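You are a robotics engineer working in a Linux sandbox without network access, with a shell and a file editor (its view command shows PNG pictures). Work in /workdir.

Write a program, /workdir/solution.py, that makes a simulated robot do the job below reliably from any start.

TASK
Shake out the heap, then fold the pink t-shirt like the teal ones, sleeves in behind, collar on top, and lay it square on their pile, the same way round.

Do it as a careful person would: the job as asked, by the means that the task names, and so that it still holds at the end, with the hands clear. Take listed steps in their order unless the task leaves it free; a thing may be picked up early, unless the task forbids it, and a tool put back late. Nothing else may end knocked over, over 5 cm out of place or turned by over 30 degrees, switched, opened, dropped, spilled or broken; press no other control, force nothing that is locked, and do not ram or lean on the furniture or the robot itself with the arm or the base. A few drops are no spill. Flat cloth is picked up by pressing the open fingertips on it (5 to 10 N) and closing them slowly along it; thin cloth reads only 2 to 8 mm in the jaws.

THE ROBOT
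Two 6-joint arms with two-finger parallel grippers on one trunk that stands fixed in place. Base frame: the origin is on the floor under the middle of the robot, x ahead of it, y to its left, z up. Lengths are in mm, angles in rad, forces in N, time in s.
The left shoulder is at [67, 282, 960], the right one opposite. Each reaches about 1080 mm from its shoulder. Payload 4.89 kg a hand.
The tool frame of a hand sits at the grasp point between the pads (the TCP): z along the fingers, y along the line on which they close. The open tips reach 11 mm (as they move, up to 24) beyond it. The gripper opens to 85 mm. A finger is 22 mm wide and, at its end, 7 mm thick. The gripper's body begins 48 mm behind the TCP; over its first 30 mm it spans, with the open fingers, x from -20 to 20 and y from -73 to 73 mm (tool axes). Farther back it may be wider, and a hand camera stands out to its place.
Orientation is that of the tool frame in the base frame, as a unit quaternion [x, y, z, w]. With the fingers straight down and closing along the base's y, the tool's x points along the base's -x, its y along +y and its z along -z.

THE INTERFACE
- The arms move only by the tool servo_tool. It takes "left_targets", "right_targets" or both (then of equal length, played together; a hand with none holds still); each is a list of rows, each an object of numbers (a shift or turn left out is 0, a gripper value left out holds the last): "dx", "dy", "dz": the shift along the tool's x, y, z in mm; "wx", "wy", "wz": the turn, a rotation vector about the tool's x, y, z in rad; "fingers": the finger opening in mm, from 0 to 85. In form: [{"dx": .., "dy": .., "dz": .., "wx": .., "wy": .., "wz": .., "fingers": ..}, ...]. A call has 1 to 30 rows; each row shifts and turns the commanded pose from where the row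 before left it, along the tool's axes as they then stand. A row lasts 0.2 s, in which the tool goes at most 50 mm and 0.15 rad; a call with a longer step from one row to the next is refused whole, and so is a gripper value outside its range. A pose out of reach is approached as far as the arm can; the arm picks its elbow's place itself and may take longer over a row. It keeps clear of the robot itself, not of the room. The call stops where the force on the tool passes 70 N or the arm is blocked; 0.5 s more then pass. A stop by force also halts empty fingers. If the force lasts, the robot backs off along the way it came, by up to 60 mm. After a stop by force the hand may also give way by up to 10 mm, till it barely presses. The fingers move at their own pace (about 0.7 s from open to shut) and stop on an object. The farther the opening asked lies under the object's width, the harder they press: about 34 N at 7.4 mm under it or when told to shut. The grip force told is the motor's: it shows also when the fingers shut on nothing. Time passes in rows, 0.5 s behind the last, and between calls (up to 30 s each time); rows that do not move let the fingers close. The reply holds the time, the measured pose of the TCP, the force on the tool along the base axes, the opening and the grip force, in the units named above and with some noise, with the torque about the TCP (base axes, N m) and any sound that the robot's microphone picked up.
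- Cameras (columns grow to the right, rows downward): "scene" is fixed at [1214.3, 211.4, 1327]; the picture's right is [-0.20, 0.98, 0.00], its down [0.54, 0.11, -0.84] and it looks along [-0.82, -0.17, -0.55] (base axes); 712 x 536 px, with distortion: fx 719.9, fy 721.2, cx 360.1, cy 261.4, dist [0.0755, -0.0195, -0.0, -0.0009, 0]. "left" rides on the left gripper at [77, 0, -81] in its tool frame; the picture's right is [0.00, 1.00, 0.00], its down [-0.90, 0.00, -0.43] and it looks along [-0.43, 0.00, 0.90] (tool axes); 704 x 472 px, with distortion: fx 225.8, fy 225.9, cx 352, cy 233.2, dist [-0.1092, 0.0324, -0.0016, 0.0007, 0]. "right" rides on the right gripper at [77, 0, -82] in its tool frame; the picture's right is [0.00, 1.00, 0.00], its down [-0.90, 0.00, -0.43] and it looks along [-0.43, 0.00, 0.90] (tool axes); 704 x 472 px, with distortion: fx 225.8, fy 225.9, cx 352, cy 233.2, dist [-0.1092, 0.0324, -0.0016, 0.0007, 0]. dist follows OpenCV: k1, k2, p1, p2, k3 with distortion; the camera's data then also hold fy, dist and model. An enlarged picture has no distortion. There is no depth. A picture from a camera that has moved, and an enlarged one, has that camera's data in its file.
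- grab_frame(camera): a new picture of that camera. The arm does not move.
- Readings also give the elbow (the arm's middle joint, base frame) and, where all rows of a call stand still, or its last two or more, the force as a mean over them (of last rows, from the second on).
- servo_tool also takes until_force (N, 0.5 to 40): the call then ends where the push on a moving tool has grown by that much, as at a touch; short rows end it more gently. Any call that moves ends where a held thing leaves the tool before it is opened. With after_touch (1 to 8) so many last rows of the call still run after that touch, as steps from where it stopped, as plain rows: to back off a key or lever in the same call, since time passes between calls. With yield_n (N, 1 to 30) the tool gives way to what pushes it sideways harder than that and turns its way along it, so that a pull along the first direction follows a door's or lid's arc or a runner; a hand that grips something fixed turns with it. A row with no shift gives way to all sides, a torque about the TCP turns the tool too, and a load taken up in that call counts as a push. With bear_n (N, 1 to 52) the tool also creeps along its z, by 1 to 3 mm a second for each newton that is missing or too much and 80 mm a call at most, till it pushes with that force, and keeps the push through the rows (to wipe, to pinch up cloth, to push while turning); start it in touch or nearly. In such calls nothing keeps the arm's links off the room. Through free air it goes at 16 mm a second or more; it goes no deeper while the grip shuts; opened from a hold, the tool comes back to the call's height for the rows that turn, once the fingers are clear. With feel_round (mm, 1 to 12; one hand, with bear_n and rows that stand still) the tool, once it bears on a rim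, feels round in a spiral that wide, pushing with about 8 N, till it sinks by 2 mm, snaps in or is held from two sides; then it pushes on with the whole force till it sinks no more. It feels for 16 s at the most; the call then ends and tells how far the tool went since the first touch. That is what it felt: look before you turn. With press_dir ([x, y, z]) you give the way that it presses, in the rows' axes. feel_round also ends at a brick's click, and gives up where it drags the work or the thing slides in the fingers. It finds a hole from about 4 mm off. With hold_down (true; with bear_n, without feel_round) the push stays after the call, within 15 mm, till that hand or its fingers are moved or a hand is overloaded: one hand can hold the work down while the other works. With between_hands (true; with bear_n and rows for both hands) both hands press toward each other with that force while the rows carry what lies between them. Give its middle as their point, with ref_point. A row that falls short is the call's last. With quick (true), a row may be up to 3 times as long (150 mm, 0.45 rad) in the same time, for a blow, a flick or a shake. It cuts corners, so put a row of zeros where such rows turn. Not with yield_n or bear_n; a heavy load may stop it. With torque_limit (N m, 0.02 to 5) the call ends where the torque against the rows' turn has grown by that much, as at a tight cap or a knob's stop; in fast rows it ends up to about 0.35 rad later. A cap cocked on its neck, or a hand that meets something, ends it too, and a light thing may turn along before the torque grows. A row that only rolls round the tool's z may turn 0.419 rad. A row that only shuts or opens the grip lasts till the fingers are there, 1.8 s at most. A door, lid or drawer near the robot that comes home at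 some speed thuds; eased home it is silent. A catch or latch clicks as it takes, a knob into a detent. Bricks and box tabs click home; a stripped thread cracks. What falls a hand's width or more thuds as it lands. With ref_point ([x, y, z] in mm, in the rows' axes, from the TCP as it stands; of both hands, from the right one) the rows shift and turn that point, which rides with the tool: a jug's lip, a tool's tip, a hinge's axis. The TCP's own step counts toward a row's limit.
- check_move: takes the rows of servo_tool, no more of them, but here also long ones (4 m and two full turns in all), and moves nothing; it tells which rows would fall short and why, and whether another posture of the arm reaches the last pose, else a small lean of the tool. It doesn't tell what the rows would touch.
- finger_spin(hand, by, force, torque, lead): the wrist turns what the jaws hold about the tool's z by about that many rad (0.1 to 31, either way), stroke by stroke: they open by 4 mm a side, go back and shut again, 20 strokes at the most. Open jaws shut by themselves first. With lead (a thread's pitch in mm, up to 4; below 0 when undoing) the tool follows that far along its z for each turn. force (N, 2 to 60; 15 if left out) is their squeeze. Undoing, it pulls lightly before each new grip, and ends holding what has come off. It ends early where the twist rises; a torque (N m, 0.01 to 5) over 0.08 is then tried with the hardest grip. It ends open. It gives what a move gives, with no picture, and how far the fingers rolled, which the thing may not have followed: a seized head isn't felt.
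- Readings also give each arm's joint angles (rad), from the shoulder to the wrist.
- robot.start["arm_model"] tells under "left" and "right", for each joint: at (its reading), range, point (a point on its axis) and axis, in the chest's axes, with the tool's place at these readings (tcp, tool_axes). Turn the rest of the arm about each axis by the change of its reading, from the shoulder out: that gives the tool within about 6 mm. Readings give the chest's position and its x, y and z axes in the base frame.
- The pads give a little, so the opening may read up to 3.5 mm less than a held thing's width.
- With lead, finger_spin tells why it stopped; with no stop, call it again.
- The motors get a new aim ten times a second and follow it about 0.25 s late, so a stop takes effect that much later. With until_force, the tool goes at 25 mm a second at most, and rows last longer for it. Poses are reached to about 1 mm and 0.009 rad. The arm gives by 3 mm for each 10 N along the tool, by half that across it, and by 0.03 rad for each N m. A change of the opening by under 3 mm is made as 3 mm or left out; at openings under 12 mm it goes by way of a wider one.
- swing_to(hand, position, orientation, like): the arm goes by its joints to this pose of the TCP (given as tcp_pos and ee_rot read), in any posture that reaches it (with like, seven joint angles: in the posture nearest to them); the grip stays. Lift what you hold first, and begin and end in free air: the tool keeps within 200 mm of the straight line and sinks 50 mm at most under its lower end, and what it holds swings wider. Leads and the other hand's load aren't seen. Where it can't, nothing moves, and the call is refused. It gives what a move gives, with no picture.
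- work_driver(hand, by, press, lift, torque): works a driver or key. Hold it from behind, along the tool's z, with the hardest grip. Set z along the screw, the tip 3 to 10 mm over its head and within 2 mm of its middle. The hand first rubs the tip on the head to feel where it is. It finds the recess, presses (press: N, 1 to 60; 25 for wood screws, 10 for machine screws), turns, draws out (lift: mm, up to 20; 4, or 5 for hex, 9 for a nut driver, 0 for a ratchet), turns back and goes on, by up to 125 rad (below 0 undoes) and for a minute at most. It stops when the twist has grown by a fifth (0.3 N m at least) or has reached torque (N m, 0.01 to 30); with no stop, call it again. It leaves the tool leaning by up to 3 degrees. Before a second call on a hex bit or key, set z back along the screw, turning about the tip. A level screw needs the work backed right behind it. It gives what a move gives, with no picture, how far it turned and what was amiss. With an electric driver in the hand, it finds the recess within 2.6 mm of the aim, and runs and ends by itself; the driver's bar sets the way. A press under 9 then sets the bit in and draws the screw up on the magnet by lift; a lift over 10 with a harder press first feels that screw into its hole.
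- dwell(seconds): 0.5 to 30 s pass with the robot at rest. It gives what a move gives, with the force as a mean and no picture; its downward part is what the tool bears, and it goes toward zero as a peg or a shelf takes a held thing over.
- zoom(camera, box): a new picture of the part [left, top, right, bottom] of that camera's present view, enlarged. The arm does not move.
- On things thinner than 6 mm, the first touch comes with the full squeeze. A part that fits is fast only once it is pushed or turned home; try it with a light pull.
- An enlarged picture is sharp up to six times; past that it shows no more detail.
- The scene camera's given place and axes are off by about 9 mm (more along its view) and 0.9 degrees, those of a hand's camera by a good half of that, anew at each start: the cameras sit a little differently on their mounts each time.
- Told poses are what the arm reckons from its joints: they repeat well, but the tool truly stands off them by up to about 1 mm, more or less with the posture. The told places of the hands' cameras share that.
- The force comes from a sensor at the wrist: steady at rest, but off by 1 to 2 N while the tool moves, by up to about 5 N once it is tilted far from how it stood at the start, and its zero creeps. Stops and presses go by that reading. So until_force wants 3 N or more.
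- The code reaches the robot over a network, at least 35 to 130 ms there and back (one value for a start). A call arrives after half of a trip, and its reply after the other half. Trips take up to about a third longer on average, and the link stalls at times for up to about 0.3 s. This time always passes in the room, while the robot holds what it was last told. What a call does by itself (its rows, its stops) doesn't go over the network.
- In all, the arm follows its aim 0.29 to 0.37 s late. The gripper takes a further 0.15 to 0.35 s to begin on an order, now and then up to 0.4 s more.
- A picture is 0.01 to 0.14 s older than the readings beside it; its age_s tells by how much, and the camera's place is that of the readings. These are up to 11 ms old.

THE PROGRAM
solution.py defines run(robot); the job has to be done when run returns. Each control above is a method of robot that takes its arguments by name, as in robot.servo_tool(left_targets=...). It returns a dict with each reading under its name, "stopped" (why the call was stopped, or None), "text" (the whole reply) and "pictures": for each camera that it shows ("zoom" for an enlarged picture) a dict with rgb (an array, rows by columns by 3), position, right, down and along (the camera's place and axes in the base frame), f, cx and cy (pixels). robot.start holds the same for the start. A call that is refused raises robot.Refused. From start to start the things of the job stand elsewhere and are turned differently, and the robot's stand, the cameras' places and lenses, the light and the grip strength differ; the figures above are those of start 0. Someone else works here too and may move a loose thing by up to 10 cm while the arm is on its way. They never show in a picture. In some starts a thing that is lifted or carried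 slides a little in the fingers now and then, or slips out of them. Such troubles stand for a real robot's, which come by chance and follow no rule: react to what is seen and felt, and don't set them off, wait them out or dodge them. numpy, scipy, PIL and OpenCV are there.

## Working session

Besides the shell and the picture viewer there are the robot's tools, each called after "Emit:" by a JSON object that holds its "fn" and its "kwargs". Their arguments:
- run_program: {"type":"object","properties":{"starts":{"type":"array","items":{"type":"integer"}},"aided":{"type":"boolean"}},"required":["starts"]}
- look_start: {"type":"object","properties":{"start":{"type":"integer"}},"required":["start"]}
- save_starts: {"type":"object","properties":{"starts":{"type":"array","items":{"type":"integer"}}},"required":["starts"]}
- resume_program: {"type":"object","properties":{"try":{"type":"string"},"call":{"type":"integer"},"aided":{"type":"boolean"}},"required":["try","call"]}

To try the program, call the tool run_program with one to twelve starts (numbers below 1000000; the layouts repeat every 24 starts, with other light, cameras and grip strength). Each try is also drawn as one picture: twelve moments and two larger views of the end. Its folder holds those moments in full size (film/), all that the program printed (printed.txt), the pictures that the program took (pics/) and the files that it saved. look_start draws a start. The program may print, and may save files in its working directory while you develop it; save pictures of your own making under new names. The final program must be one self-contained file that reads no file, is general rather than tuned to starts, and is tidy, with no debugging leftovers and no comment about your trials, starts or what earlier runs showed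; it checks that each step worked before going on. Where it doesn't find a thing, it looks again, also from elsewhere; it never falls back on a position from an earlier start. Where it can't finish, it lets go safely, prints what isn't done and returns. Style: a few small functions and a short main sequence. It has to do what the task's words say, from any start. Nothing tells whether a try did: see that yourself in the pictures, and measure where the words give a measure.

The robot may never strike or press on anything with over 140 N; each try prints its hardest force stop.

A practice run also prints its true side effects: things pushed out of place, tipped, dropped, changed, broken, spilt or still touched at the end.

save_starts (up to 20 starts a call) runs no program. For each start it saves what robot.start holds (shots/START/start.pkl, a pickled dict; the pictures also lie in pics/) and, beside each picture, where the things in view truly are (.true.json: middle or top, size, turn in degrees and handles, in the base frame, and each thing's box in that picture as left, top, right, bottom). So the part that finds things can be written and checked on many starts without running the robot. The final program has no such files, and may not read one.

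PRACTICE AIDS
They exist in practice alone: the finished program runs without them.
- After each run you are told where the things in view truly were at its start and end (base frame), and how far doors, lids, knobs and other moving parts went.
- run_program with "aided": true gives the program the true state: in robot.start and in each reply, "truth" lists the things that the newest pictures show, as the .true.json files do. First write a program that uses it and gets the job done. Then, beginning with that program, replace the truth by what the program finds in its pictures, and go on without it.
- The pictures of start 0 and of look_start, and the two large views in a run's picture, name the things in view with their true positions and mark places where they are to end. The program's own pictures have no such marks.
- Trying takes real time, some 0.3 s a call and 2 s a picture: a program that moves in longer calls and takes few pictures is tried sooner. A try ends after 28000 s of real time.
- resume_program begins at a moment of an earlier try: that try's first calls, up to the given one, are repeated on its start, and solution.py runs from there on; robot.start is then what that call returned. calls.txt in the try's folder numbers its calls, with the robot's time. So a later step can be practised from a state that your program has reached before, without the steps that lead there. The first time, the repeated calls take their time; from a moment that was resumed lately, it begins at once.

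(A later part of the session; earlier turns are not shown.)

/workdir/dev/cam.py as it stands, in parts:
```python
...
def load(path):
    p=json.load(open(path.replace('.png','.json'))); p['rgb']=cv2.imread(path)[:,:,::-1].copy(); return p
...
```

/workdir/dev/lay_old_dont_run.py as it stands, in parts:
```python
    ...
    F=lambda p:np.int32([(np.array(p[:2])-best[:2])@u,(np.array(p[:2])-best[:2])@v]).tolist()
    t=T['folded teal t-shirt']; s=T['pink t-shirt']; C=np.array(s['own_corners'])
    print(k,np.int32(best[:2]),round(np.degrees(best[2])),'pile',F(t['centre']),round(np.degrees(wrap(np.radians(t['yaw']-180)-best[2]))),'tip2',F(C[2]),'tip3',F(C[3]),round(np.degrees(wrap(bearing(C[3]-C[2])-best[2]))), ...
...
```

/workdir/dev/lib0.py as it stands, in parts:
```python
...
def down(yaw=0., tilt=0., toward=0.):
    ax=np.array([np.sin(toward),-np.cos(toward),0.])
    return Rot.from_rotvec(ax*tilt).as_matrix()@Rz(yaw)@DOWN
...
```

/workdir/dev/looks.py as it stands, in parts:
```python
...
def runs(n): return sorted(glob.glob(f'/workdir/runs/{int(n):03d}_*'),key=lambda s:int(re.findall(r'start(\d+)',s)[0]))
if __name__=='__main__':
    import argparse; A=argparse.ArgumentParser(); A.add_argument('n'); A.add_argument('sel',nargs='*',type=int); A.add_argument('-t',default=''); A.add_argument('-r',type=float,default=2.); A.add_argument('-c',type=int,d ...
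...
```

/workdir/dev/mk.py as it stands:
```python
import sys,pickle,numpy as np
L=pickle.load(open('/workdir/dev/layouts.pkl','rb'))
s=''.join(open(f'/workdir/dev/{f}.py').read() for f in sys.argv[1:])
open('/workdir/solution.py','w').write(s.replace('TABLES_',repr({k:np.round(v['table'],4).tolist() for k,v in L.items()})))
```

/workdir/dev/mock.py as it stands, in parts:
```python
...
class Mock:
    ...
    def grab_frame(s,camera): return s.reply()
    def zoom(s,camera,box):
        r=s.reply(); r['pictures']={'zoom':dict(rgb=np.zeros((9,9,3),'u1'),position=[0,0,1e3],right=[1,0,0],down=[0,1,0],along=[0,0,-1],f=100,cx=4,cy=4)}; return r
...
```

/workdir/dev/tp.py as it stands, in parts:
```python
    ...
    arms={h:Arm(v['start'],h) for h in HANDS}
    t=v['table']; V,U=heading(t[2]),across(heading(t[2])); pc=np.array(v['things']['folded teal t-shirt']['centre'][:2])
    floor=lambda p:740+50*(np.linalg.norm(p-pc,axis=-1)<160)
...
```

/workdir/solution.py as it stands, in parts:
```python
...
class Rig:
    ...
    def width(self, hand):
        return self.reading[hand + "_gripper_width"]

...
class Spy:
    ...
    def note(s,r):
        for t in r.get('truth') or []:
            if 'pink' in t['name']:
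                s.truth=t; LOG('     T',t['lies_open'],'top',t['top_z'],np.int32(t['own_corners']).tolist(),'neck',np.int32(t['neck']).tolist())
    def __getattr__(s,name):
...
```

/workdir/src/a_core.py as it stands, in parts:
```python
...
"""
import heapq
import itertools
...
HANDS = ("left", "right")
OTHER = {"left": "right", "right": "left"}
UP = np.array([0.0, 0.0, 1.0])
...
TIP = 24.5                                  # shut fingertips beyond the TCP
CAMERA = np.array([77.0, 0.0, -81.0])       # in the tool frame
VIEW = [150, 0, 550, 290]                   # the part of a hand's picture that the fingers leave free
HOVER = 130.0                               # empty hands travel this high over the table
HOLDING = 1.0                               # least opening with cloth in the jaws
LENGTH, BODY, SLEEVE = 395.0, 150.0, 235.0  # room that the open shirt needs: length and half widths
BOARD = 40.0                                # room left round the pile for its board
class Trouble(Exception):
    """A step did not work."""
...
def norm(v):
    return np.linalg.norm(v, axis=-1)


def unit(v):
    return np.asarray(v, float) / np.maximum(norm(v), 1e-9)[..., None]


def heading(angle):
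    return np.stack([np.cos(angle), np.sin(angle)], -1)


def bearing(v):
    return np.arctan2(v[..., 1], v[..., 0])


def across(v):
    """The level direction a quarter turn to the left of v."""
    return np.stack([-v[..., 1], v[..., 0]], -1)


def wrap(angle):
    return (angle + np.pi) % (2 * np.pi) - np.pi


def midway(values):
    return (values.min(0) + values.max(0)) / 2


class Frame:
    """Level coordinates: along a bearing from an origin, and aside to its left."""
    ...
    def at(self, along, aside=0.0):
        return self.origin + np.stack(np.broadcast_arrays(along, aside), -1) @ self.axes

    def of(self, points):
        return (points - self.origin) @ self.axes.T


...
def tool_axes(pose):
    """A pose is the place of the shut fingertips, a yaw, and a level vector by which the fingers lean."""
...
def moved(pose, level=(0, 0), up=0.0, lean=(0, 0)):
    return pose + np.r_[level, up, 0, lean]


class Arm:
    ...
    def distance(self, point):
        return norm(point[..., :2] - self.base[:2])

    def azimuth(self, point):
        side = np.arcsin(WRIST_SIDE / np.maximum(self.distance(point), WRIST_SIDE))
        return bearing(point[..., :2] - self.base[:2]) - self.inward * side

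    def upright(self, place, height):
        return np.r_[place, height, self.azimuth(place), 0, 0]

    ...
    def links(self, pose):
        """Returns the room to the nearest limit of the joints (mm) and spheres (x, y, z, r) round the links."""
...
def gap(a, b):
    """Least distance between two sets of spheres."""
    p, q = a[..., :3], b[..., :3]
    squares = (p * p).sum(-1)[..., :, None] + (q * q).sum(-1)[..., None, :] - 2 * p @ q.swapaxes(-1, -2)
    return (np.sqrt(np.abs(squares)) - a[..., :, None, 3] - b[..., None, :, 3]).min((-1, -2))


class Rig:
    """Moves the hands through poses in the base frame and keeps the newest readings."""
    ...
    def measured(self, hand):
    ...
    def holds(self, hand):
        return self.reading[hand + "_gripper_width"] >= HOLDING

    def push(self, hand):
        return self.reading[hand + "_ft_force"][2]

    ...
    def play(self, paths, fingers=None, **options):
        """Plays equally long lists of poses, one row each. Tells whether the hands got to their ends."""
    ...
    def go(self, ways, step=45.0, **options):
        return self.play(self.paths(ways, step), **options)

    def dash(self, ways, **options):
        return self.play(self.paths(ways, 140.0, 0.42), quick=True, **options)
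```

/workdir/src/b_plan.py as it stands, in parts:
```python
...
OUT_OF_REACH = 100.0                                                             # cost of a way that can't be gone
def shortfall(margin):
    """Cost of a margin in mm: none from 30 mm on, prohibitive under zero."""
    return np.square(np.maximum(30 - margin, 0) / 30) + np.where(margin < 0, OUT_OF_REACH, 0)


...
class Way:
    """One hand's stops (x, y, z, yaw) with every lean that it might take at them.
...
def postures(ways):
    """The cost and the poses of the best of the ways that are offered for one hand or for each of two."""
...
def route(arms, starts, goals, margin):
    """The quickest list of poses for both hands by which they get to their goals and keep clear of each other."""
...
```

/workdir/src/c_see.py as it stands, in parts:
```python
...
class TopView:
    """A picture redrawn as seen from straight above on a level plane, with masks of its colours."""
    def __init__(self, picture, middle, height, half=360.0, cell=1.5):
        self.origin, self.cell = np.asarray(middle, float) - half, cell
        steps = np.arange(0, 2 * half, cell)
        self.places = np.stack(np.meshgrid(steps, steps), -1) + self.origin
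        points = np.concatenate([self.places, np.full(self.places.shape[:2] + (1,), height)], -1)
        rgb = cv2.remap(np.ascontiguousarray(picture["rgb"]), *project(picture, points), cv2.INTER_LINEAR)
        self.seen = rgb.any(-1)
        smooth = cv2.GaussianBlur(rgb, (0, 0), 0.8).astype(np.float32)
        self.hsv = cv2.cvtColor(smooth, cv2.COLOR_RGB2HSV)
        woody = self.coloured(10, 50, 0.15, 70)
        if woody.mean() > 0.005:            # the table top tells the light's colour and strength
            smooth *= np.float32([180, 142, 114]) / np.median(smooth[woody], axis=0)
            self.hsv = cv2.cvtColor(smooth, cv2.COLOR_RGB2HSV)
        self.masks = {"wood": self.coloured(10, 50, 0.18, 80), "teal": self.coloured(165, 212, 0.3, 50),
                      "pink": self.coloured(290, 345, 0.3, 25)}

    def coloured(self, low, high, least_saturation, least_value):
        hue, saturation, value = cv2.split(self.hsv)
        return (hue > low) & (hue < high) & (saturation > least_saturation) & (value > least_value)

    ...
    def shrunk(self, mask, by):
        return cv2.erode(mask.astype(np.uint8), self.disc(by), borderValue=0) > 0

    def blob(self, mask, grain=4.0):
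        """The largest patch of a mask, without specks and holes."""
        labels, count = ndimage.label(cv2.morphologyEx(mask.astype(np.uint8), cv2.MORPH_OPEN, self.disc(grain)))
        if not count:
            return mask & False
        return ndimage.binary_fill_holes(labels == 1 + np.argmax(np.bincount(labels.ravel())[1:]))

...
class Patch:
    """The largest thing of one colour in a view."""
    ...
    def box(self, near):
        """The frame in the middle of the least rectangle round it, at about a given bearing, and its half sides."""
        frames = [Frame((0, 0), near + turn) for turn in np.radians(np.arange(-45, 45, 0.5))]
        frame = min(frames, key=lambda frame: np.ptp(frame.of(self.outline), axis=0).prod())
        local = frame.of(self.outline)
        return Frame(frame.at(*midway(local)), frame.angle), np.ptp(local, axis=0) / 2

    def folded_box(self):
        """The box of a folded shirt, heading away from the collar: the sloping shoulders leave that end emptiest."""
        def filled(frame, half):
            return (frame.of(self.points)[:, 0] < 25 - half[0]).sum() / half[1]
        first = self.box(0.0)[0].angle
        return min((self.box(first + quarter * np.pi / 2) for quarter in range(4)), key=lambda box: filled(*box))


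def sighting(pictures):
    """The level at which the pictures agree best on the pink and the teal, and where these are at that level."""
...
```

```bash
cd /workdir/src && python3 - <<'E'
s=open('c_see.py').read()
s=s.replace('''"pink": self.coloured(290, 345, 0.3, 25)}''','''"pink": self.coloured(290, 340, 0.3, 25) | self.coloured(290, 346, 0.3, 165)}''')
open('c_see.py','w').write(s)
E
cat > d_job.py <<'E'


# ---------------------------------------------------------------- the work place

class Job:
    """What is known of the table, the pile and the shirt, and the moves by which it is found out."""

    def __init__(self, robot):
        self.robot, self.rig = robot, Rig(robot)
        self.table = min(pose[2] for pose in self.rig.pose.values()) - 300      # until it is seen and felt
        self.rim = None                     # corners of the table top
        self.pile = self.pile_half = self.pile_top = None
        self.shirt = None                   # where it was last seen or put
        self.camera_shift = {}

    def on_table(self, points):
        """How far points lie inside the table's rim."""
        inward = across(unit(np.roll(self.rim, -1, 0) - self.rim))
        return (points @ inward.T - (self.rim * inward).sum(-1)).min(-1)

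    def off_board(self, points):
        return (np.abs(self.pile.of(points)) - self.pile_half).max(-1) - BOARD

    def clear(self, points):
        return np.minimum(self.on_table(points), self.off_board(points))

    def floor(self, points):
        return np.where(self.off_board(points) < 0, self.pile_top, self.table)

    def aside(self, hand, poses, place):
        """A pose for the other hand that keeps it away from this one's poses and from the work at a place."""
        busy = np.vstack([*self.rig.arm[hand].links(np.array(poses))[1], [*place, self.table + 100, 290]])
        arm = self.rig.arm[OTHER[hand]]
        rests = [arm.base[:2] + 430 * heading(-arm.inward * outward) for outward in (-0.3, 0, 0.3, 0.6, 0.9)]
        options = np.array([self.rig.pose[OTHER[hand]]] + [arm.upright(rest, self.table + 320) for rest in rests])
        return options[np.argmax(np.minimum(gap(arm.links(options)[1], busy), 50))]

    def travel(self, goals, fingers):
        for margin in (10, 40):
            steps = route(self.rig.arm, self.rig.pose, goals, margin)
            ways = {hand: [] for hand in HANDS}
            for a, b in zip(steps, steps[1:]):
                rows = max(max(norm(b[hand][:3] - a[hand][:3]) / 115, norm(b[hand][3:] - a[hand][3:]) / 0.4)
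                           for hand in HANDS)
                for hand in HANDS:
                    ways[hand].extend(self.rig.arm[hand].swing(a[hand], b[hand], 2 + int(rows)))
            if self.rig.dash({hand: way[1:] for hand, way in ways.items()}, fingers=fingers):
                return
        raise Trouble("a hand did not get to its place")

    def send(self, hand, pose, place, fingers=70):
        self.travel({hand: pose, OTHER[hand]: self.aside(hand, [pose], place)}, fingers)

    def picture(self, hand, wide=False):
        if wide:
            picture = self.robot.grab_frame(camera=hand)["pictures"][hand]
        else:
            picture = self.robot.zoom(camera=hand, box=VIEW)["pictures"]["zoom"]
        shift = tool_axes(self.rig.pose[hand])[:, :2] @ self.camera_shift.get(hand, np.zeros(2))
        return {**picture, "position": picture["position"] - shift}

    def search(self, pictures):
        """The rough level and places of the shirt and the pile; the hands look round until both are found."""
        for swing in (0.0, 0.6, -0.6):
            if len(pictures) > 1 and (found := sighting(pictures)):
                return found
            angles = {hand: swing + 0.2 * self.rig.arm[hand].inward for hand in HANDS}
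            self.travel({hand: np.r_[self.rig.arm[hand].base[:2] + 450 * heading(angle), self.table + 480, angle, 0, 0]
                         for hand, angle in angles.items()}, 85)
            pictures = pictures + [self.picture(hand, wide=True) for hand in HANDS]
        if found := sighting(pictures):
            return found
        raise Trouble("the shirt and the pile were not both found")

    def calibrate(self, hand, place, colour):
        """Finds how a hand's camera sits: seen from one spot, a thing must not move as the hand turns."""
        arm, middles, turns = self.rig.arm[hand], [], []
        for _ in range(6):
            outward = place - arm.base[:2]
            spot = arm.base[:2] + unit(outward) * np.clip(norm(outward), 430, 660)
            yaw = bearing(outward) + (-1.3 if middles else 1.3)
            self.send(hand, np.r_[spot + CAMERA[0] * heading(yaw), self.table + 435, yaw, 0, 0], place)
            view = TopView(self.picture(hand), place, self.table + 20)
            patch = Patch(view, colour, norm(view.places - place) < 280)
            if not patch.whole:
                place, middles, turns = patch.middle, [], []
                continue
            middles.append(patch.middle)
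            turns.append(tool_axes(self.rig.pose[hand])[:2, :2])
            if len(middles) == 2:
                self.camera_shift[hand] = np.linalg.solve(turns[0] - turns[1], middles[0] - middles[1])
                return view, np.mean(middles, axis=0)
        raise Trouble(f"the {hand} camera gets no whole view")

    def feel(self, hand, place, start):
        """The height of what lies at a place, felt from a given height downward."""
        pose = self.rig.arm[hand].upright(place, self.table + HOVER + 20)
        self.send(hand, pose, place, fingers=0)
        self.rig.go({hand: [np.r_[pose[:2], start, pose[3:]]]})
        if self.rig.go({hand: [moved(self.rig.pose[hand], up=-200)]}, step=10, until_force=4):
            raise Trouble("nothing was felt under the hand")
        height = self.rig.pose[hand][2]
        self.rig.dash({hand: [pose]})
        return height

    def viewpoint(self, place):
        """The hand and the pose that give the steepest view of a place."""
        def options():
            for hand, tilt in itertools.product(self.camera_shift, (0, 0.12, 0.24, 0.36, 0.48, -0.12, -0.24)):
                arm = self.rig.arm[hand]
                yaw = bearing(place - arm.base[:2])
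                pose = np.r_[0, 0, 0, yaw, tilt * heading(yaw)]
                camera = np.r_[place - 520 * np.sin(tilt + 0.14) * heading(yaw), self.table + 520 * np.cos(tilt)]
                pose[:3] = camera - tool_axes(pose) @ (CAMERA - TIP * UP)
                away = norm(pose[:2] - self.rig.pose[hand][:2])
                yield shortfall(arm.links(pose)[0]) + 3 * abs(tilt) + away / 1500, hand, pose
        return min(options(), key=lambda option: option[0])[1:]

    def look(self, place, colour, height):
        """The whole of the pink or teal thing that is expected at a place, its outline taken at a given height."""
        for _ in range(3):
            self.eye, pose = self.viewpoint(place)
            self.send(self.eye, pose, place)
            view = TopView(self.picture(self.eye), place, height)
            try:
                patch = Patch(view, colour, self.rim is None or self.on_table(view.places) > -70)
            except Trouble:
                place = self.search([])[1 + (colour == "teal")]
                continue
            if patch.whole and np.abs(patch.outline - place).max() < 350:
                return patch
            place = patch.middle
        raise Trouble(f"no whole view of the {colour} cloth")

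    def look_at_shirt(self, thickness=2.0):
        patch = self.look(self.shirt, "pink", self.table + thickness)
        self.shirt = midway(patch.outline)
        return patch

    def look_at_pile(self, place):
        self.pile, self.pile_half = self.look(place, "teal", self.pile_top - 14).folded_box()

    def table_in_view(self):
        """Points on the outline of the table top round the hand that looked last."""
        picture = self.picture(self.eye, wide=True)
        view = TopView(picture, picture["position"][:2], self.table, half=600, cell=3)
        near = norm(view.places - picture["position"][:2]) < 590
        return view.outline(view.blob(np.any(list(view.masks.values()), axis=0) & near, 15))

    def explore(self):
        level, self.shirt, pile = self.search(list(self.robot.start["pictures"].values()))
        self.table = level - 20
        hand = min(HANDS, key=lambda hand: self.rig.arm[hand].distance(pile))
        view, pile = self.calibrate(hand, pile, "teal")
        self.pile_top = self.feel(hand, pile, self.table + HOVER)
        bare = view.places[view.shrunk(view.masks["wood"], 35) & (norm(view.places - pile) > 220)]
        spot = bare[np.argmin(np.abs(self.rig.arm[hand].distance(bare) - 580) + norm(bare - pile))]
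        self.table = self.feel(hand, spot, self.pile_top)
        self.look_at_pile(pile)
        outline = self.table_in_view()
        if self.rig.arm[OTHER[hand]].distance(self.shirt) < 850:
            self.shirt = self.calibrate(OTHER[hand], self.shirt, "pink")[1]
        heap = self.look_at_shirt()
        outline = np.vstack([outline, self.table_in_view()])
        self.rim = cv2.convexHull(np.float32(outline))[:, 0].astype(float)
        return heap

    def let_go(self):
        """Puts down what is held, opens the hands and lifts them clear."""
        poses = self.rig.pose
        lowered = {hand: [moved(pose, up=min(self.floor(pose[:2]) + 30 - pose[2], 0))] for hand, pose in poses.items()
                   if self.rim is not None and 0 < self.rig.reading[hand + "_gripper_width"] - HOLDING < 15}
        if lowered:
            self.rig.go(lowered)
        self.rig.play({hand: [poses[hand]] for hand in HANDS}, fingers=40)
        self.rig.go({hand: [moved(pose, up=max(self.table + HOVER + 50 - pose[2], 0))] for hand, pose in poses.items()})


# ---------------------------------------------------------------- pinching and carrying

class Move:
    """Cloth pinched up by one hand or two and carried along their tracks.

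    A track has rows of x, y, height over the table and the bearing from the cloth's edge inward; it starts
    at the point that is held. One finger stays on that point while the other sweeps in from beyond the edge,
    or, crosswise, the fingers close on it from both sides.
    """

    def __init__(self, job, tracks, opening=44, thickness=0.0, crosswise=False, twists=(0, 0.35, -0.35)):
        self.job, self.rig, self.tracks = job, job.rig, tracks
        self.opening, self.thickness, self.crosswise = opening, thickness, crosswise
        self.cost, self.ways = np.inf, {}
        for hands in itertools.permutations(HANDS, len(tracks)):
            cost, ways = postures([list(self.offers(hand, track, twists)) for hand, track in zip(hands, tracks)])
            if cost < self.cost:
                self.cost, self.ways = cost, dict(zip(hands, ways))

    def offers(self, hand, track, twists):
        arm = self.rig.arm[hand]
        for twist in twists:
            jaws = track[:, 3] + twist * np.linspace(1, 0, len(track))
            stops = np.c_[track[:, :2], self.job.table + track[:, 2], jaws + (0 if self.crosswise else np.pi / 2)]
            landing = stops[0] - np.r_[heading(jaws[0]) * (0 if self.crosswise else self.opening / 2), 0, 0]
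            stops = np.vstack([landing, landing, stops, stops[-1]])
            stops[[0, -1], 2] = self.job.table + HOVER
            roll = np.mean(stops[:, 3] - arm.azimuth(stops))
            for turn in np.pi * np.arange(-4, 5):
                if abs(roll + turn) < 2.95:
                    yield Way(arm, stops + [0, 0, 0, turn], self.job.floor, 6 * twist ** 2)

    def pinch(self):
        if self.cost >= OUT_OF_REACH:
            raise Trouble("the cloth is out of reach")
        goals = {hand: way[0] for hand, way in self.ways.items()}
        if len(goals) == 1:
            (hand, way), = self.ways.items()
            goals[OTHER[hand]] = self.job.aside(hand, way, self.job.shirt)
        self.job.travel(goals, self.opening)
        empty = list(self.ways)
        for attempt in range(3):
            self.close(empty, attempt)
            empty = [hand for hand in self.ways if not self.rig.holds(hand)]
            if not empty:
                return
        self.release()
        raise Trouble("the fingers did not catch the cloth")

    def close(self, hands, attempt):
        """Presses the open fingertips on the cloth and shuts them along it, further in at each attempt."""
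        rig, landing, shut = self.rig, {}, {}
        shorter = TIP + 32.4 - np.sqrt(57.15 ** 2 - (self.opening / 2 - 5.3) ** 2)      # open fingers stand back
        for (hand, way), track in zip(self.ways.items(), self.tracks):
            inward = heading(track[0, 3])
            further, tilt = 9 * attempt * inward, self.thickness / self.opening * inward
            up = self.thickness / 2 - 1 - attempt
            shut[hand] = moved(way[2], further, up, tilt)
            landing[hand] = moved(way[1], further, up, tilt)
            landing[hand][:3] += shorter * tool_axes(landing[hand])[:, 2]
        if attempt:
            rig.go({hand: [moved(rig.pose[hand], up=12), moved(landing[hand], up=35)] for hand in hands},
                   fingers=self.opening)
        rig.go({hand: [moved(landing[hand], up=20)] * 2 for hand in hands})
        free = {hand: rig.push(hand) for hand in hands}
        for hand in hands:
            rig.pose[hand][:3] = rig.measured(hand)[:3]
        rig.go({hand: [landing[hand]] for hand in hands})
        missing = {hand: max(8 - (rig.push(hand) - free[hand]), 0) for hand in hands}
        if max(missing.values()) > 3:
            for hand in hands:
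                landing[hand][2] -= 0.35 * missing[hand]
                shut[hand][2] -= 0.35 * missing[hand]
            rig.go({hand: [landing[hand]] for hand in hands})
        rig.play({hand: [(landing[hand] + shut[hand]) / 2, shut[hand], shut[hand]] for hand in hands}, fingers=0)
        if any(rig.reading[hand + "_gripper_width"] > 10 for hand in hands):
            rig.play({hand: [rig.pose[hand]] for hand in hands}, fingers=0)

    def carry(self, first=1, last=None, step=38.0):
        """Follows some rows of the tracks. If a hand loses the cloth, takes it back the way it came."""
        paths = self.rig.paths({hand: way[2:-1][first:last] for hand, way in self.ways.items()}, step)
        paths = {hand: np.vstack([self.rig.pose[hand], path]) for hand, path in paths.items()}
        row = 0
        for _ in range(3):
            arrived = self.rig.play({hand: path[row + 1:] for hand, path in paths.items()})
            row = np.argmin(sum(norm(path[:-1, :3] - self.rig.pose[hand][:3]) for hand, path in paths.items()))
            if not all(self.rig.holds(hand) for hand in paths):
                break
            if arrived:
                return
        self.rig.go({hand: np.vstack([path[row::-1], self.ways[hand][first + 1:2:-1], moved(self.ways[hand][2], up=12)])
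                     for hand, path in paths.items()})
        self.release()
        raise Trouble("the cloth could not be carried all the way")

    def stretch(self, most, slack):
        """Pulls the hands apart until the cloth is taut, and keeps nearly that span from there on."""
        rig, ways = self.rig, self.ways
        apart = {hand: unit(rig.pose[hand][:2] - rig.pose[OTHER[hand]][:2]) for hand in HANDS}
        rig.go({hand: [moved(rig.pose[hand], most * apart[hand])] for hand in HANDS}, step=10, until_force=3)
        span = norm(rig.pose["left"][:2] - rig.pose["right"][:2]) - slack
        middle = (ways["left"][4:, :2] + ways["right"][4:, :2]) / 2
        for hand in HANDS:
            ways[hand][4:, :2] = middle + span / 2 * apart[hand]

    def shake(self, direction):
        self.rig.play({hand: [moved(self.rig.pose[hand], 45 * beat * direction) for beat in (1, -1, 1, -1, 0, 0)]
                       for hand in HANDS}, quick=True)

    def release(self):
        poses = {hand: self.rig.pose[hand] for hand in self.ways}
        self.rig.play({hand: [pose] for hand, pose in poses.items()}, fingers=26)
        self.rig.dash({hand: [moved(pose, up=35), moved(pose, up=max(self.job.table + HOVER - pose[2], 50))]
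                       for hand, pose in poses.items()})

    def do(self):
        self.pinch()
        self.carry()
        self.release()


def track(places, heights, bearings):
    return np.c_[places, heights, np.unwrap(np.broadcast_to(bearings, len(places)))]


def fold_track(start, end, drop):
    """An arch that lays a point of the cloth over onto another."""
    shares, rises = np.array([0, 0.15, 0.4, 0.6, 0.88, 1]), np.array([0, 0.23, 0.4, 0.4, 0.21, 0])
    return track(start + np.outer(shares, end - start), drop * shares + norm(end - start) * rises, bearing(end - start))
E
cat > e_steps.py <<'E'


# ---------------------------------------------------------------- the moves of each step
# A shirt's frame has its origin in the middle of the hem and heads for the collar.

SIDES = (1, -1)


def shaking(job, lane, tips, middle):
    """Lifts the heap by two tips, which end left and right of the lane, and lays it down toward the collar's end."""
    inward = unit(middle - tips)
    held = tips + 31 * inward
    turn = wrap(lane.angle + np.pi / 2 - bearing(held[0] - held[1]))
    shares = np.linspace(0, 1, 5)[1:]
    centres = held.mean(0) + np.outer(shares, lane.at(20) - held.mean(0))
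    halves = norm(held[0] - held[1]) / 2 * (1 - shares) + 185 * shares + 15 * (1 - shares)
    angles = lane.angle + np.pi / 2 - turn * (1 - shares)
    along, heights = np.array([(20, 320), (-40, 290), (115, 160), (270, 25)]).T
    tracks = []
    for side, point, way_in in zip(SIDES, held, inward):
        places = np.vstack([point, point - 15 * way_in, centres + side * halves[:, None] * heading(angles),
                            lane.at(along, side * 208)])
        bearings = np.r_[[bearing(way_in)] * 2, angles + (side > 0) * np.pi, [lane.angle - side * np.pi / 2] * 4]
        tracks.append(track(places, np.r_[0, 120, 120 + 200 * shares, heights], bearings))
    return Move(job, tracks, 45, crosswise=True, twists=(0, 0.5, -0.5))


def spreading(job, lane, corners):
    """Lifts the shirt by its hem until it hangs, and lays it down from the collar's end of the lane."""
    hem = Frame(corners.mean(0), bearing(across(corners[1] - corners[0])))
    along, heights = np.array([(400, 440), (465, 415), (450, 365), (236, 188), (22, 12)]).T
    tracks = []
    for side, corner in zip(SIDES, corners):
        held = corner + np.array([19, -13 * side]) @ hem.axes
        rising = (held + lane.at(300, 135 * side)) / 2
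        places = np.vstack([held, rising, lane.at(along, side * np.array([125, 138, 138, 138, 138]))])
        tracks.append(track(places, np.r_[0, 220, heights], [hem.angle] * 2 + [lane.angle] * 5))
    return Move(job, tracks)


def on_bare_table(job, held, inward, opening):
    """The held point, moved inward as far as the outer finger needs to land on the bare table."""
    options = held + np.outer(np.arange(0, 90, 3), inward)
    return options[np.argmax(np.minimum(job.clear(options - (opening + 7) * inward), 5))]


def turning_in(job, shirt, points):
    """Folds points of the shirt's edge, given as along and aside, over the line of the pile's width."""
    tracks = []
    for along, aside in points:
        side, half = np.sign(aside), job.pile_half[1] + 1
        held = on_bare_table(job, shirt.at(along, aside - 22 * side), -side * shirt.axes[1], 44)
        end = min(2 * half - abs(shirt.of(held)[1]), half - 25)
        tracks.append(fold_track(held, shirt.at(along, side * end), 12))
    return Move(job, tracks)


def halving(job, shirt, shoulders, length):
    """Folds the collar's end over onto the hem by two points of the shoulders' edge."""
    tracks = []
    for along, aside in shoulders:
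        held = on_bare_table(job, shirt.at(along - 29, aside), -shirt.axes[0], 54)
        tracks.append(fold_track(held, shirt.at(length - shirt.of(held)[0] - 8, aside), 24))
    return Move(job, tracks, 54, thickness=3.0, twists=(0, 0.3, -0.3, 0.55, -0.55))


def towing(job, packet, half_length):
    """Draws the folded shirt onto the pile by the middle of its fold, so that its tail trails in straight."""
    pile, trail, rise = job.pile, 70, job.pile_top - job.table
    start, end = packet.at(half_length - 24 - trail), pile.at(half_length - 225 - trail)
    lead = norm(end - start) / 3
    knots = np.array([start, start + lead * packet.axes[0], end - lead * pile.axes[0], end])
    t = np.linspace(0, 1, 6)[:, None]
    middles = np.hstack([(1 - t) ** 3, 3 * t * (1 - t) ** 2, 3 * t * t * (1 - t), t ** 3]) @ knots
    headings = unit(np.hstack([(1 - t) ** 2, 2 * t * (1 - t), t * t]) @ np.diff(knots, axis=0))
    places = np.vstack([middles + trail * headings, pile.at(half_length - np.array([150, 20]))])
    heights = np.interp(norm(places - pile.at(half_length)), [20, 150, 225, 310], [rise + 14, rise + 70, rise + 70, 35])
    bearings = np.r_[bearing(headings), pile.angle, pile.angle] + np.pi
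    return Move(job, [track(places, np.r_[0, heights[1:]], bearings)], 54, thickness=4.0, twists=(0,))


# ---------------------------------------------------------------- where to work

def rough_costs(job, lanes):
    """How badly the shirt fits the table and the arms' reach in many parallel lanes."""
    def lack(margin, scale):
        return np.square(np.maximum(-margin, 0) / scale)

    def reach(a, b):
        radii = [[job.rig.arm[hand].distance(point) for hand, point in zip(HANDS, pair)] for pair in ((a, b), (b, a))]
        return (lack(850 - np.array(radii), 90) + lack(np.array(radii) - 400, 70)).sum(1).min(0)

    cost = reach(lanes.at(LENGTH - 20, 68), lanes.at(LENGTH - 20, -68)) * 2 + reach(lanes.at(20, BODY), lanes.at(20, -BODY))
    for side in SIDES:
        sleeve = lanes.at(0.75 * LENGTH, side * SLEEVE)
        cost += lack(job.clear(lanes.at(0, side * BODY)) - 10, 7) + lack(job.clear(lanes.at(35, side * BODY)) - 30, 20)
        cost += lack(job.clear(lanes.at(LENGTH, side * 75)) - 35, 10)
        cost += lack(job.clear(lanes.at(LENGTH - 50, side * BODY)) - 20, 10)
        cost += lack(job.on_table(sleeve), 35) + lack(job.off_board(sleeve) - 10, 15)
    tow = job.pile.at(-195) - lanes.at(100)
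    bends = np.square(wrap(bearing(tow) - lanes.angle)) + np.square(wrap(bearing(tow) - job.pile.angle))
    return cost + 3 * bends + lack(norm(tow) - 150, 50) + norm(tow) / 1000


def moves_cost(job, lane):
    """How badly the arms can do the moves on a shirt that lies in a lane."""
    cost = spreading(job, lane, lane.at(75, np.array([BODY - 10, 10 - BODY]))).cost
    cost += 2 * halving(job, lane, [(LENGTH - 18, 66 * side) for side in SIDES], LENGTH).cost
    for side in SIDES:
        cost += min(turning_in(job, lane, [(35, side * BODY), (0.75 * LENGTH, side * (SLEEVE - 20))]).cost, 8)
    return cost + towing(job, Frame(lane.at(LENGTH / 4), lane.angle), LENGTH / 4).cost


def choose_lane(job):
    """Where to lay the shirt: on the bare table, in reach of both hands, and heading for the pile."""
    steps = np.arange(-800, 801, 10)
    origins = job.pile.at(*np.meshgrid(steps, steps))
    origins = origins[job.clear(origins) > 0]
    options = []
    for turn in np.radians(np.arange(-70, 71, 10)):
        costs = rough_costs(job, Frame(origins, job.pile.angle + turn))
        options.append((costs.min(), Frame(origins[costs.argmin()], job.pile.angle + turn)))
    best = np.inf, None
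    for cost, lane in sorted(options, key=lambda option: option[0])[:8]:
        if cost + 1.5 < best[0]:
            best = min(best, (cost + 0.4 * moves_cost(job, lane), lane), key=lambda option: option[0])
    return best[1]


# ---------------------------------------------------------------- the steps

def measure(patch, angle):
    """The frame, the length and the hem's half width of a shirt that lies lengthwise at about a bearing."""
    along = Frame((0, 0), angle).of(patch.outline)[:, 0]
    flanks = patch.outline[(along > along.min() + 25) & (along < midway(along))]
    frames = [Frame((0, 0), angle + turn) for turn in np.radians(np.arange(-25, 25.1, 0.5))]
    frame = min(frames, key=lambda frame: np.ptp(frame.of(flanks)[:, 1]))
    (along, aside), flanks = frame.of(patch.outline).T, frame.of(flanks)[:, 1]
    hem = np.median(along[(np.abs(aside - midway(flanks)) < 70) & (along < midway(along))])
    return Frame(frame.at(hem, midway(flanks)), frame.angle), along.max() - hem, np.ptp(flanks) / 2


def hem_corners(patch, lane):
    local = lane.of(patch.outline)
    return patch.outline[[np.argmax(local @ (-1.5, side)) for side in SIDES]]


def shake_out(job, lane, heap, swap=False):
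    """Hangs the shirt from the two points that stick out farthest, shakes it and lays it down."""
    distances = norm(heap.outline[:, None] - heap.outline)
    tips = heap.outline[list(np.unravel_index(distances.argmax(), distances.shape))]
    tips = tips[np.argsort(job.pile.of(tips)[:, 1] * (-1 if swap else 1))]
    move = shaking(job, lane, tips if job.pile.axes[1] @ lane.axes[1] < 0 else tips[::-1], heap.middle)
    move.pinch()
    move.carry(1, 6, step=45)
    move.stretch(45, 8)
    move.shake(lane.axes[0])
    move.carry(7, step=45)
    move.release()
    job.shirt = lane.at(170)


def spread(job, lane, patch):
    move = spreading(job, lane, hem_corners(patch, lane))
    move.pinch()
    move.carry(1, 3, step=45)
    move.stretch(35, 4)
    move.carry(3, step=40)
    move.release()
    job.shirt = lane.at(LENGTH / 2)


def sticking_out(job, shirt, patch, length, side):
    """The points to take on one side of the shirt: hem corner and cuff, or else its widest bulge."""
    along, aside = shirt.of(patch.outline).T
    out, limit = side * aside, job.pile_half[1] + 15
    points = []
    for part in ((along > 25) & (along < 50), along > length / 2):
        widest = part & (out > out[part].max() - 12)
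        if out[part].max() > limit + 10:
            points.append((midway(along[widest]), side * out[part].max()))
    if not points and out.max() > limit:
        points.append((max(np.median(along[out > out.max() - 4]), 30), side * out.max()))
    return points


def fold_sides(job, lane, patch):
    """Turns both sides in, sleeves and all, until the shirt is a strip as wide as the pile."""
    shirt, length, _ = measure(patch, lane.angle)
    for _ in range(3):
        sides = [points for side in SIDES if (points := sticking_out(job, shirt, patch, length, side))]
        if not sides:
            break
        for points in sides:
            together = turning_in(job, shirt, points)
            for move in [together] if together.cost < OUT_OF_REACH else [turning_in(job, shirt, [p]) for p in points]:
                with contextlib.suppress(Trouble):
                    move.do()
        patch = job.look_at_shirt(4.0)
    return patch


def fold_in_half(job, lane, patch):
    shirt, length, _ = measure(patch, lane.angle)
    along, aside = shirt.of(patch.outline).T
    chest = aside[(along > length - 90) & (along < length - 45)]
    places = midway(chest) + np.array(SIDES) * (np.ptp(chest) / 2 - 22)
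    halving(job, shirt, [(along[np.abs(aside - place) < 6].max(), place) for place in places], length).do()
    job.shirt = shirt.at(length / 4)


def lay_on_pile(job, lane):
    job.look_at_pile(job.pile.origin)
    packet, half = job.look_at_shirt(8.0).box(lane.angle)
    towing(job, packet, half[0]).do()
    job.shirt = job.pile.origin


def run(robot):
    job = Job(robot)
    try:
        heap = job.explore()
        lane = choose_lane(job)
        shake_out(job, lane, heap)
        spread(job, lane, job.look_at_shirt())
        fold_in_half(job, lane, fold_sides(job, lane, job.look_at_shirt()))
        lay_on_pile(job, lane)
        job.look(job.shirt, "pink", job.pile_top + 8)
    except (Trouble, robot.Refused) as trouble:
        job.let_go()
        print("Not done:", trouble)
E
sed -i 's/^import heapq/import contextlib\nimport heapq/' a_core.py
cat > z_dbg.py <<'E'


# ======== debugging wrapper
import time as _t, os as _os, pickle as _pk, traceback as _tb
_log=open('log.txt','w')
def LOG(*a): print(*a,file=_log,flush=True)
class Spy:
    def __init__(s,robot): s._r=robot; s.start=robot.start; s.Refused=robot.Refused; s.n=0
    def __getattr__(s,name):
        def f(**kw):
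            t=_t.time(); r=getattr(s._r,name)(**kw); s.n+=1
            if name=='servo_tool':
                hs=[h for h in('left','right') if h+'_targets' in kw]
                LOG(s.n,'t',r['clock'],'dt%.0f'%(_t.time()-t),'rows',len(kw[hs[0]+'_targets']),*[f"{h[0]}:{r[h+'_tcp_pos']} F{r[h+'_ft_force']} w{r[h+'_gripper_width']} g{r[h+'_finger_force']}" for h in hs],(r['stopped'] or '')[:150],*[l[:200] for l in r['text'].split('\n') if l.split(':')[0] not in r and 'joints allow' not in l and not l.startswith('stopped')])
            else: LOG(s.n,name,kw)
            return r
        return f
def _wrap(owner,name,after=None,before=None):
    get,put=(owner.__getitem__,owner.__setitem__) if isinstance(owner,dict) else (lambda n:getattr(owner,n),lambda n,v:setattr(owner,n,v))
    old=get(name)
    def new(*a,**k):
        if before: before(*a,**k)
        try: r=old(*a,**k)
        except Trouble as e: LOG('TROUBLE in',name,':',e); raise
        if after: after(r,*a,**k)
        return r
    put(name,new)
_S={'tag':'start'}
def _pic(r,job,hand,wide=False):
    q=dict(r); q['rgb']=cv2.imencode('.png',r['rgb'])[1]; _pk.dump(q,open(f'p{job.robot.n:03d}_{"wide" if wide else "zoom"}.pkl','wb'))
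def _looked(r,job,place,colour,height):
    LOG('LOOK',_S['tag'] if colour=='pink' else 'pile',job.robot.n,'at',*np.int32(midway(r.outline) if height<job.table+30 else job.pile.origin if job.pile else place),int(height)-2,'%.3f'%((_S['lane'].angle if 'lane' in _S and height<job.table+30 else job.pile.angle if job.pile else np.pi/2)-np.pi/2),'area',int(r.area),'print',len(r.print),job.eye)
_wrap(Job,'picture',_pic); _wrap(Job,'look',_looked)
_wrap(Job,'search',lambda r,*a:LOG('search',r))
_wrap(Job,'calibrate',lambda r,job,hand,*a:LOG('shift',hand,np.round(job.camera_shift[hand],1)))
_wrap(Job,'feel',lambda r,*a:LOG('felt %.1f'%r))
_wrap(Job,'look_at_pile',lambda r,job,p:LOG('PILE',np.round(job.pile.origin,1),'%.1f'%np.degrees(job.pile.angle),np.round(2*job.pile_half)))
_wrap(Job,'explore',lambda r,job:LOG('RIM',np.int32(job.rim).tolist()))
_wrap(Job,'travel')
_wrap(Move,'pinch',before=lambda m:LOG('MOVE cost %.1f'%m.cost,[(h[0],np.int32(w[2,:2]).tolist(),np.int32(w[-2,:2]).tolist(),'lean%.1f'%norm(w[2,4:]),'twist%.2f'%(wrap(2*(w[2,3]-t[0,3]+(0 if m.crosswise else np.pi/2)))/2)) for (h,w),t in zip(m.ways.items(),m.tracks)]))
_wrap(Move,'carry'); _wrap(Move,'stretch',lambda r,m,*a:LOG('span %.0f'%norm(m.rig.pose['left'][:2]-m.rig.pose['right'][:2])))
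_G=globals()
_wrap(_G,'route',lambda r,*a:len(r)>2 and LOG('route legs',len(r)-1))
_wrap(_G,'choose_lane',lambda r,job:(_S.update(lane=r),LOG('LANE',np.int32(r.origin),'%.0f'%np.degrees(r.angle),'rel %.0f'%np.degrees(r.angle-job.pile.angle))))
_wrap(_G,'measure',lambda r,*a:LOG('measure',np.int32(r[0].origin),'%.1f'%np.degrees(r[0].angle),'L %.0f W %.0f'%(r[1],2*r[2])))
for _n,_tag in dict(shake_out='laid',spread='flat',fold_sides='strip',fold_in_half='half').items():
    _wrap(_G,_n,before=lambda *a,_n=_n,_tag=_tag,**k:(LOG('STEP',_n),_S.update(tag=_tag)))
_wrap(_G,'lay_on_pile',lambda *a,**k:_S.update(tag='placed'),lambda *a,**k:LOG('STEP lay_on_pile'))
_run=run
def run(robot):
    try: _run(Spy(robot))
    except Exception: LOG(_tb.format_exc()); raise
    LOG('END')
E
cat > ../dev/build.sh <<'E'
cd /workdir/src; cat a_core.py b_plan.py c_see.py d_job.py e_steps.py > ../solution.py
[ "$1" = clean ] || cat z_dbg.py >> ../solution.py
E
sh ../dev/build.sh; wc -l ../solution.py
```

```text
1009 ../solution.py
```

```bash
cd /workdir; cat > dev/mock.py <<'E'
"""Kinematic dry run with drawn pictures."""
import sys,pickle,os,numpy as np,time,cv2,re
from scipy.spatial.transform import Rotation
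L=pickle.load(open('/workdir/dev/layouts.pkl','rb'))
sym=lambda P:np.array(P+[(s,-y) for s,y in P[::-1]],float)
class Mock:
    class Refused(Exception): pass
    def __init__(s,k,G):
        s.G=G; s.v=L[k%24]; s.start=pickle.load(open(f'/workdir/shots/{k%24}/start.pkl','rb')); s.r={a:b for a,b in s.start.items() if a!='pictures'}; s.t=0; s.rng=np.random.default_rng(k)
        t=s.v['table']; F=G['Frame']; s.T=F(t[:2],t[2]); p=s.v['things']['folded teal t-shirt']; s.P=F(p['centre'][:2],np.radians(p['yaw']-90)); s.sides=set(); s.mingap=99; s.minroom=99
        s.j=s.rng.normal(0,1,3)*[6,6,.025]*(k>=24)
    def reply(s,**k): return dict(s.r,clock=round(s.t,1),stopped=None,text='',pictures={})|k
    def floor(s,p): return 790 if (np.abs(s.P.of(p[:2]))<95).all() else 740
    def servo_tool(s,quick=False,until_force=None,**kw):
        stop=None; n=max(map(len,kw.values())); assert 0<n<=30 and len({len(v) for v in kw.values()})==1
        rig=s.G['Rig'](s); 
        for i in range(n):
            for h in('left','right'):
                if h+'_targets' not in kw: continue
                row=kw[h+'_targets'][i]; p=np.array(s.r[h+'_tcp_pos']); R=Rotation.from_quat(s.r[h+'_ee_rot'])
                d=np.array([row.get(k,0) for k in('dx','dy','dz')]); w=np.array([row.get(k,0) for k in('wx','wy','wz')])
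                assert np.linalg.norm(d)<=50*(1+2*quick)+1e-6 and np.linalg.norm(w)<=.15*(1+2*quick)+1e-6,(d,w,quick)
                p=p+R.apply(d); R=R*Rotation.from_rotvec(w)
                if until_force and p[2]-24.5<s.floor(p): p[2]=s.floor(p)+24.5; stop='force'
                if until_force and len(kw)==2 and i==1: stop='force'
                if 'fingers' in row: s.r[h+'_gripper_width']=max(row['fingers'],3 if p[2]<775 else 0)
                s.r[h+'_tcp_pos']=np.round(p,2).tolist(); s.r[h+'_ee_rot']=R.as_quat().tolist(); s.r[h+'_ft_force']=[0,0,7.*(p[2]+R.apply([0,0,24.5])[2]<745)]
            rig.reading=s.r; (r1,a),(r2,b)=(rig.arm[h].links(rig.measured(h)) for h in('left','right')); g=s.G['gap'](a,b)
            s.mingap=min(s.mingap,g); s.minroom=min(s.minroom,r1,r2)
            if g<-5 or min(r1,r2)<-8: s.G['LOG']('VIOLATION gap %.0f room %.0f %.0f'%(g,r1,r2))
            s.t+=.4 if until_force else .2
            if stop: break
        s.t+=.7; return s.reply(stopped=stop)
    def shirt(s):
        S=s.G['_S']; tag=S['tag']
        if tag=='start':
            t=s.v['things']['pink t-shirt']; C=np.array(t['own_corners'])[:,:2]; c=np.array(t['centre'][:2]); e=s.G['across'](s.G['unit'](C[3]-C[2]))
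            return np.array([C[2],c+e*85,C[3],c-e*85]),742
        lane=S['lane']; f=s.G['Frame'](lane.at(*s.j[:2]),lane.angle+s.j[2])
        if tag=='placed': return s.P.at(*sym([(-95,88),(95,88)]).T),798
        P={'laid':[(75,140),(250,148),(265,225),(300,225)],'flat':[(0,148),(230,150),(240,190),(300,225),(355,140),(395,45)],'strip':[(0,88),(368,88),(395,45)],'half':[(-5,88),(187,88)]}[tag]
        return f.at(*sym(P).T),742
    def render(s,h,box):
        R=Rotation.from_quat(s.r[h+'_ee_rot']).as_matrix(); k=1.76 if box else 1
        p=dict(position=np.array(s.r[h+'_tcp_pos'])+R@[77,0,-81],right=R@[0,1,0],down=R@[-.903,0,-.43],along=R@[-.43,0,.903],f=226*k,cx=(352-150*bool(box))*k,cy=233*k)
        H,W=(510,704) if box else (472,704); v,u=np.mgrid[:H,:W]; D=((u-p['cx'])/p['f'])[...,None]*p['right']+((v-p['cy'])/p['f'])[...,None]*p['down']+p['along']
        hit=lambda z:p['position'][:2]+D[...,:2]*((z-p['position'][2])/np.minimum(D[...,2:],-1e-3))
        im=np.zeros((H,W,3),'u1')+np.uint8([120,50,60]); t=s.T.of(hit(740)); im[(t>0).all(-1)&(t<(1000,800)).all(-1)]=(180,142,114)
        def paint(P,z,col):
            o=P.min(0)-2; m=cv2.fillPoly(np.zeros((700,700),'u1'),[np.int32(P-o)],1); q=np.float32(hit(z)-o); im[cv2.remap(m,q[...,0],q[...,1],cv2.INTER_NEAREST)>0]=col
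        P,z=s.shirt(); paint(s.P.at(*sym([(-97,45),(-75,88),(97,88)]).T),776,(50,130,160)); paint(P,z,(210,80,150))
        if s.G['_S']['tag'] in('half','placed'): paint(P.mean(0)+np.array([(-20,-20),(-20,20),(20,20),(20,-20)]),z,(240,240,240))
        return dict(p,rgb=im)
    def grab_frame(s,camera): return s.reply(pictures={camera:s.render(camera,None)})
    def zoom(s,camera,box): return s.reply(pictures={'zoom':s.render(camera,box)})
def one(k):
    os.makedirs(f'/tmp/mock/0_start{k}',exist_ok=True); os.chdir(f'/tmp/mock/0_start{k}')
    G={}; exec(compile(open('/workdir/solution.py').read(),'solution.py','exec'),G)
    m=Mock(k,G); t0=time.time(); G['print']=lambda *a:G['LOG']('PRINT',*a)
    try: G['run'](m)
    except Exception as e: G['LOG']('PRINT exception',repr(e))
    log=open('log.txt').read().split('\n'); lane=G['_S'].get('lane')
    return f"{k} {k%24} sim {m.t:.0f} cpu {time.time()-t0:.0f} gap {m.mingap:.0f} room {m.minroom:.0f} lane vu{lane and np.int32(m.T.of(lane.origin))} {lane and np.degrees(lane.angle-m.T.angle)-90:.0f} "+' '.join(l.split()[2]+''.join(re.findall(r"\('(.)'",l)) for l in log if l.startswith('MOVE'))+' '+' '.join(l for l in log if l.startswith(('TROUBLE','PRINT'))) if lane else f'{k} '+'\n'.join(log[-8:])
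if __name__=='__main__':
    from multiprocessing import Pool
    with Pool(2) as P:
        for r in P.imap(one,[int(a) for a in sys.argv[1:]]): print(r,flush=True)
E
export OMP_NUM_THREADS=1; python3 dev/mock.py 0 6; grep -v '^[0-9]' /tmp/mock/0_start6/log.txt | cut -c1-200 | head -60
```

```text
multiprocessing.pool.RemoteTraceback: 
"""
Traceback (most recent call last):
  File "solution.py", line 1007, in run
    try: _run(Spy(robot))
         ~~~~^^^^^^^^^^^^
  File "solution.py", line 947, in run
    heap = job.explore()
  File "solution.py", line 979, in new
    try: r=old(*a,**k)
           ~~~^^^^^^^^
  File "solution.py", line 569, in explore
    level, self.shirt, pile = self.search(list(self.robot.start["pictures"].values()))
                              ~~~~~~~~~~~^^^^^^^^^^^^^^^^^^^^^^^^^^^^^^^^^^^^^^^^^^^^^
  File "solution.py", line 981, in new
    if after: after(r,*a,**k)
              ~~~~~^^^^^^^^^^
  File "solution.py", line 990, in <lambda>
    _wrap(Job,'search',lambda r,*a:LOG('search',r))
                                   ~~~^^^^^^^^^^^^
  File "solution.py", line 962, in LOG
    def LOG(*a): print(*a,file=_log,flush=True)
                 ~~~~~^^^^^^^^^^^^^^^^^^^^^^^^^
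TypeError: one.<locals>.<lambda>() got an unexpected keyword argument 'file'

During handling of the above exception, another exception occurred:

Traceback (most recent call last):
  File "/workdir/dev/mock.py", line 60, in one
    try: G['run'](m)
         ~~~~~~~~^^^
  File "solution.py", line 1008, in run
    except Exception: LOG(_tb.format_exc()); raise
                      ~~~^^^^^^^^^^^^^^^^^^
  File "solution.py", line 962, in LOG
    def LOG(*a): print(*a,file=_log,flush=True)
                 ~~~~~^^^^^^^^^^^^^^^^^^^^^^^^^
TypeError: one.<locals>.<lambda>() got an unexpected keyword argument 'file'

During handling of the above exception, another exception occurred:

Traceback (most recent call last):
  File "/workdir/dev/mock.py", line 61, in one
    except Exception as e: G['LOG']('PRINT exception',repr(e))
                           ~~~~~~~~^^^^^^^^^^^^^^^^^^^^^^^^^^^
  File "solution.py", line 962, in LOG
    def LOG(*a): print(*a,file=_log,flush=True)
                 ~~~~~^^^^^^^^^^^^^^^^^^^^^^^^^
TypeError: one.<locals>.<lambda>() got an unexpected keyword argument 'file'
"""

The above exception was the direct cause of the following exception:

Traceback (most recent call last):
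  File "/workdir/dev/mock.py", line 67, in <module>
    for r in P.imap(one,[int(a) for a in sys.argv[1:]]): print(r,flush=True)
             ~~~~~~^^^^^^^^^^^^^^^^^^^^^^^^^^^^^^^^^^^^
TypeError: one.<locals>.<lambda>() got an unexpected keyword argument 'file'
```

```bash
cd /workdir; sed -i "s/^def LOG(\*a): print(\*a,file=_log,flush=True)/def LOG(*a): _log.write(' '.join(map(str,a))+'\\\\n'); _log.flush()/" src/z_dbg.py; sh dev/build.sh; export OMP_NUM_THREADS=1; python3 dev/mock.py 0 6; grep -v '^[0-9]' /tmp/mock/0_start6/log.txt | cut -c1-200 | head -60
```

```text
0 0 sim 122 cpu 22 gap 29 room -18 lane vu[444  69] 27 3.1rl 2.4rl 1.3lr 0.6l 0.0l 1.3rl 0.0l 
6 6 sim 111 cpu 14 gap 23 room 13 lane vu[275  19] 2 2.2lr 1.3lr 0.0rl 0.4rl 1.6rl 0.0l 
search (745, array([ 596.15789474, -142.55921053]), array([551.26946108, 235.95808383]))
shift left [ 0.1 -0. ]
felt 790.0
felt 740.0
LOOK pile 14 at 550 275 774 0.000 area 33097 print 0 left
PILE [550.6 270.8] 92.0 [195. 176.]
shift right [ 0.1 -0. ]
LOOK start 21 at 604 -152 740 0.035 area 17466 print 0 right
RIM [[1120, -140], [1068, 344], [1065, 371], [1062, 392], [1056, 422], [1047, 458], [1038, 485], [1032, 491], [1023, 494], [402, 494], [393, 491], [387, 485], [385, 375], [385, -293], [391, -299], [40
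LANE [ 660 -285] 92 rel 0
STEP shake_out
MOVE cost 2.2 [('l', [544, -203], [442, -23], 'lean0.6', 'twist0.00'), ('r', [660, -128], [858, -8], 'lean0.2', 'twist0.00')]
route legs 2
span 406
LOOK laid 34 at 649 -96 740 0.035 area 72342 print 0 right
STEP spread
MOVE cost 1.3 [('l', [530, -194], [521, -268], 'lean0.2', 'twist-0.00'), ('r', [781, -187], [797, -258], 'lean0.2', 'twist-0.00')]
span 285
LOOK flat 45 at 649 -90 740 0.035 area 124956 print 0 right
STEP fold_sides
measure [ 660 -285] 92.0 L 395 W 300
MOVE cost 0.0 [('r', [531, -252], [608, -249], 'lean0.0', 'twist0.00'), ('l', [448, 0], [672, 7], 'lean0.0', 'twist0.00')]
MOVE cost 0.4 [('r', [784, -243], [710, -246], 'lean0.0', 'twist0.00'), ('l', [850, 13], [626, 5], 'lean0.2', 'twist0.00')]
LOOK strip 61 at 653 -89 742 0.035 area 68170 print 0 right
STEP fold_in_half
measure [ 659 -284] 92.0 L 394 W 177
MOVE cost 1.6 [('r', [581, 66], [592, -255], 'lean0.4', 'twist0.30'), ('l', [712, 71], [724, -250], 'lean0.0', 'twist0.00')]
STEP lay_on_pile
LOOK pile 70 at 550 270 774 0.035 area 33095 print 0 left
PILE [550.5 270.8] 92.0 [195. 176.]
LOOK half 72 at 655 -195 746 0.035 area 33216 print 630 right
MOVE cost 0.0 [('l', [653, -123], [547, 346], 'lean0.0', 'twist0.00')]
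LOOK placed 81 at 550 270 796 0.035 area 33648 print 646 left
END
```

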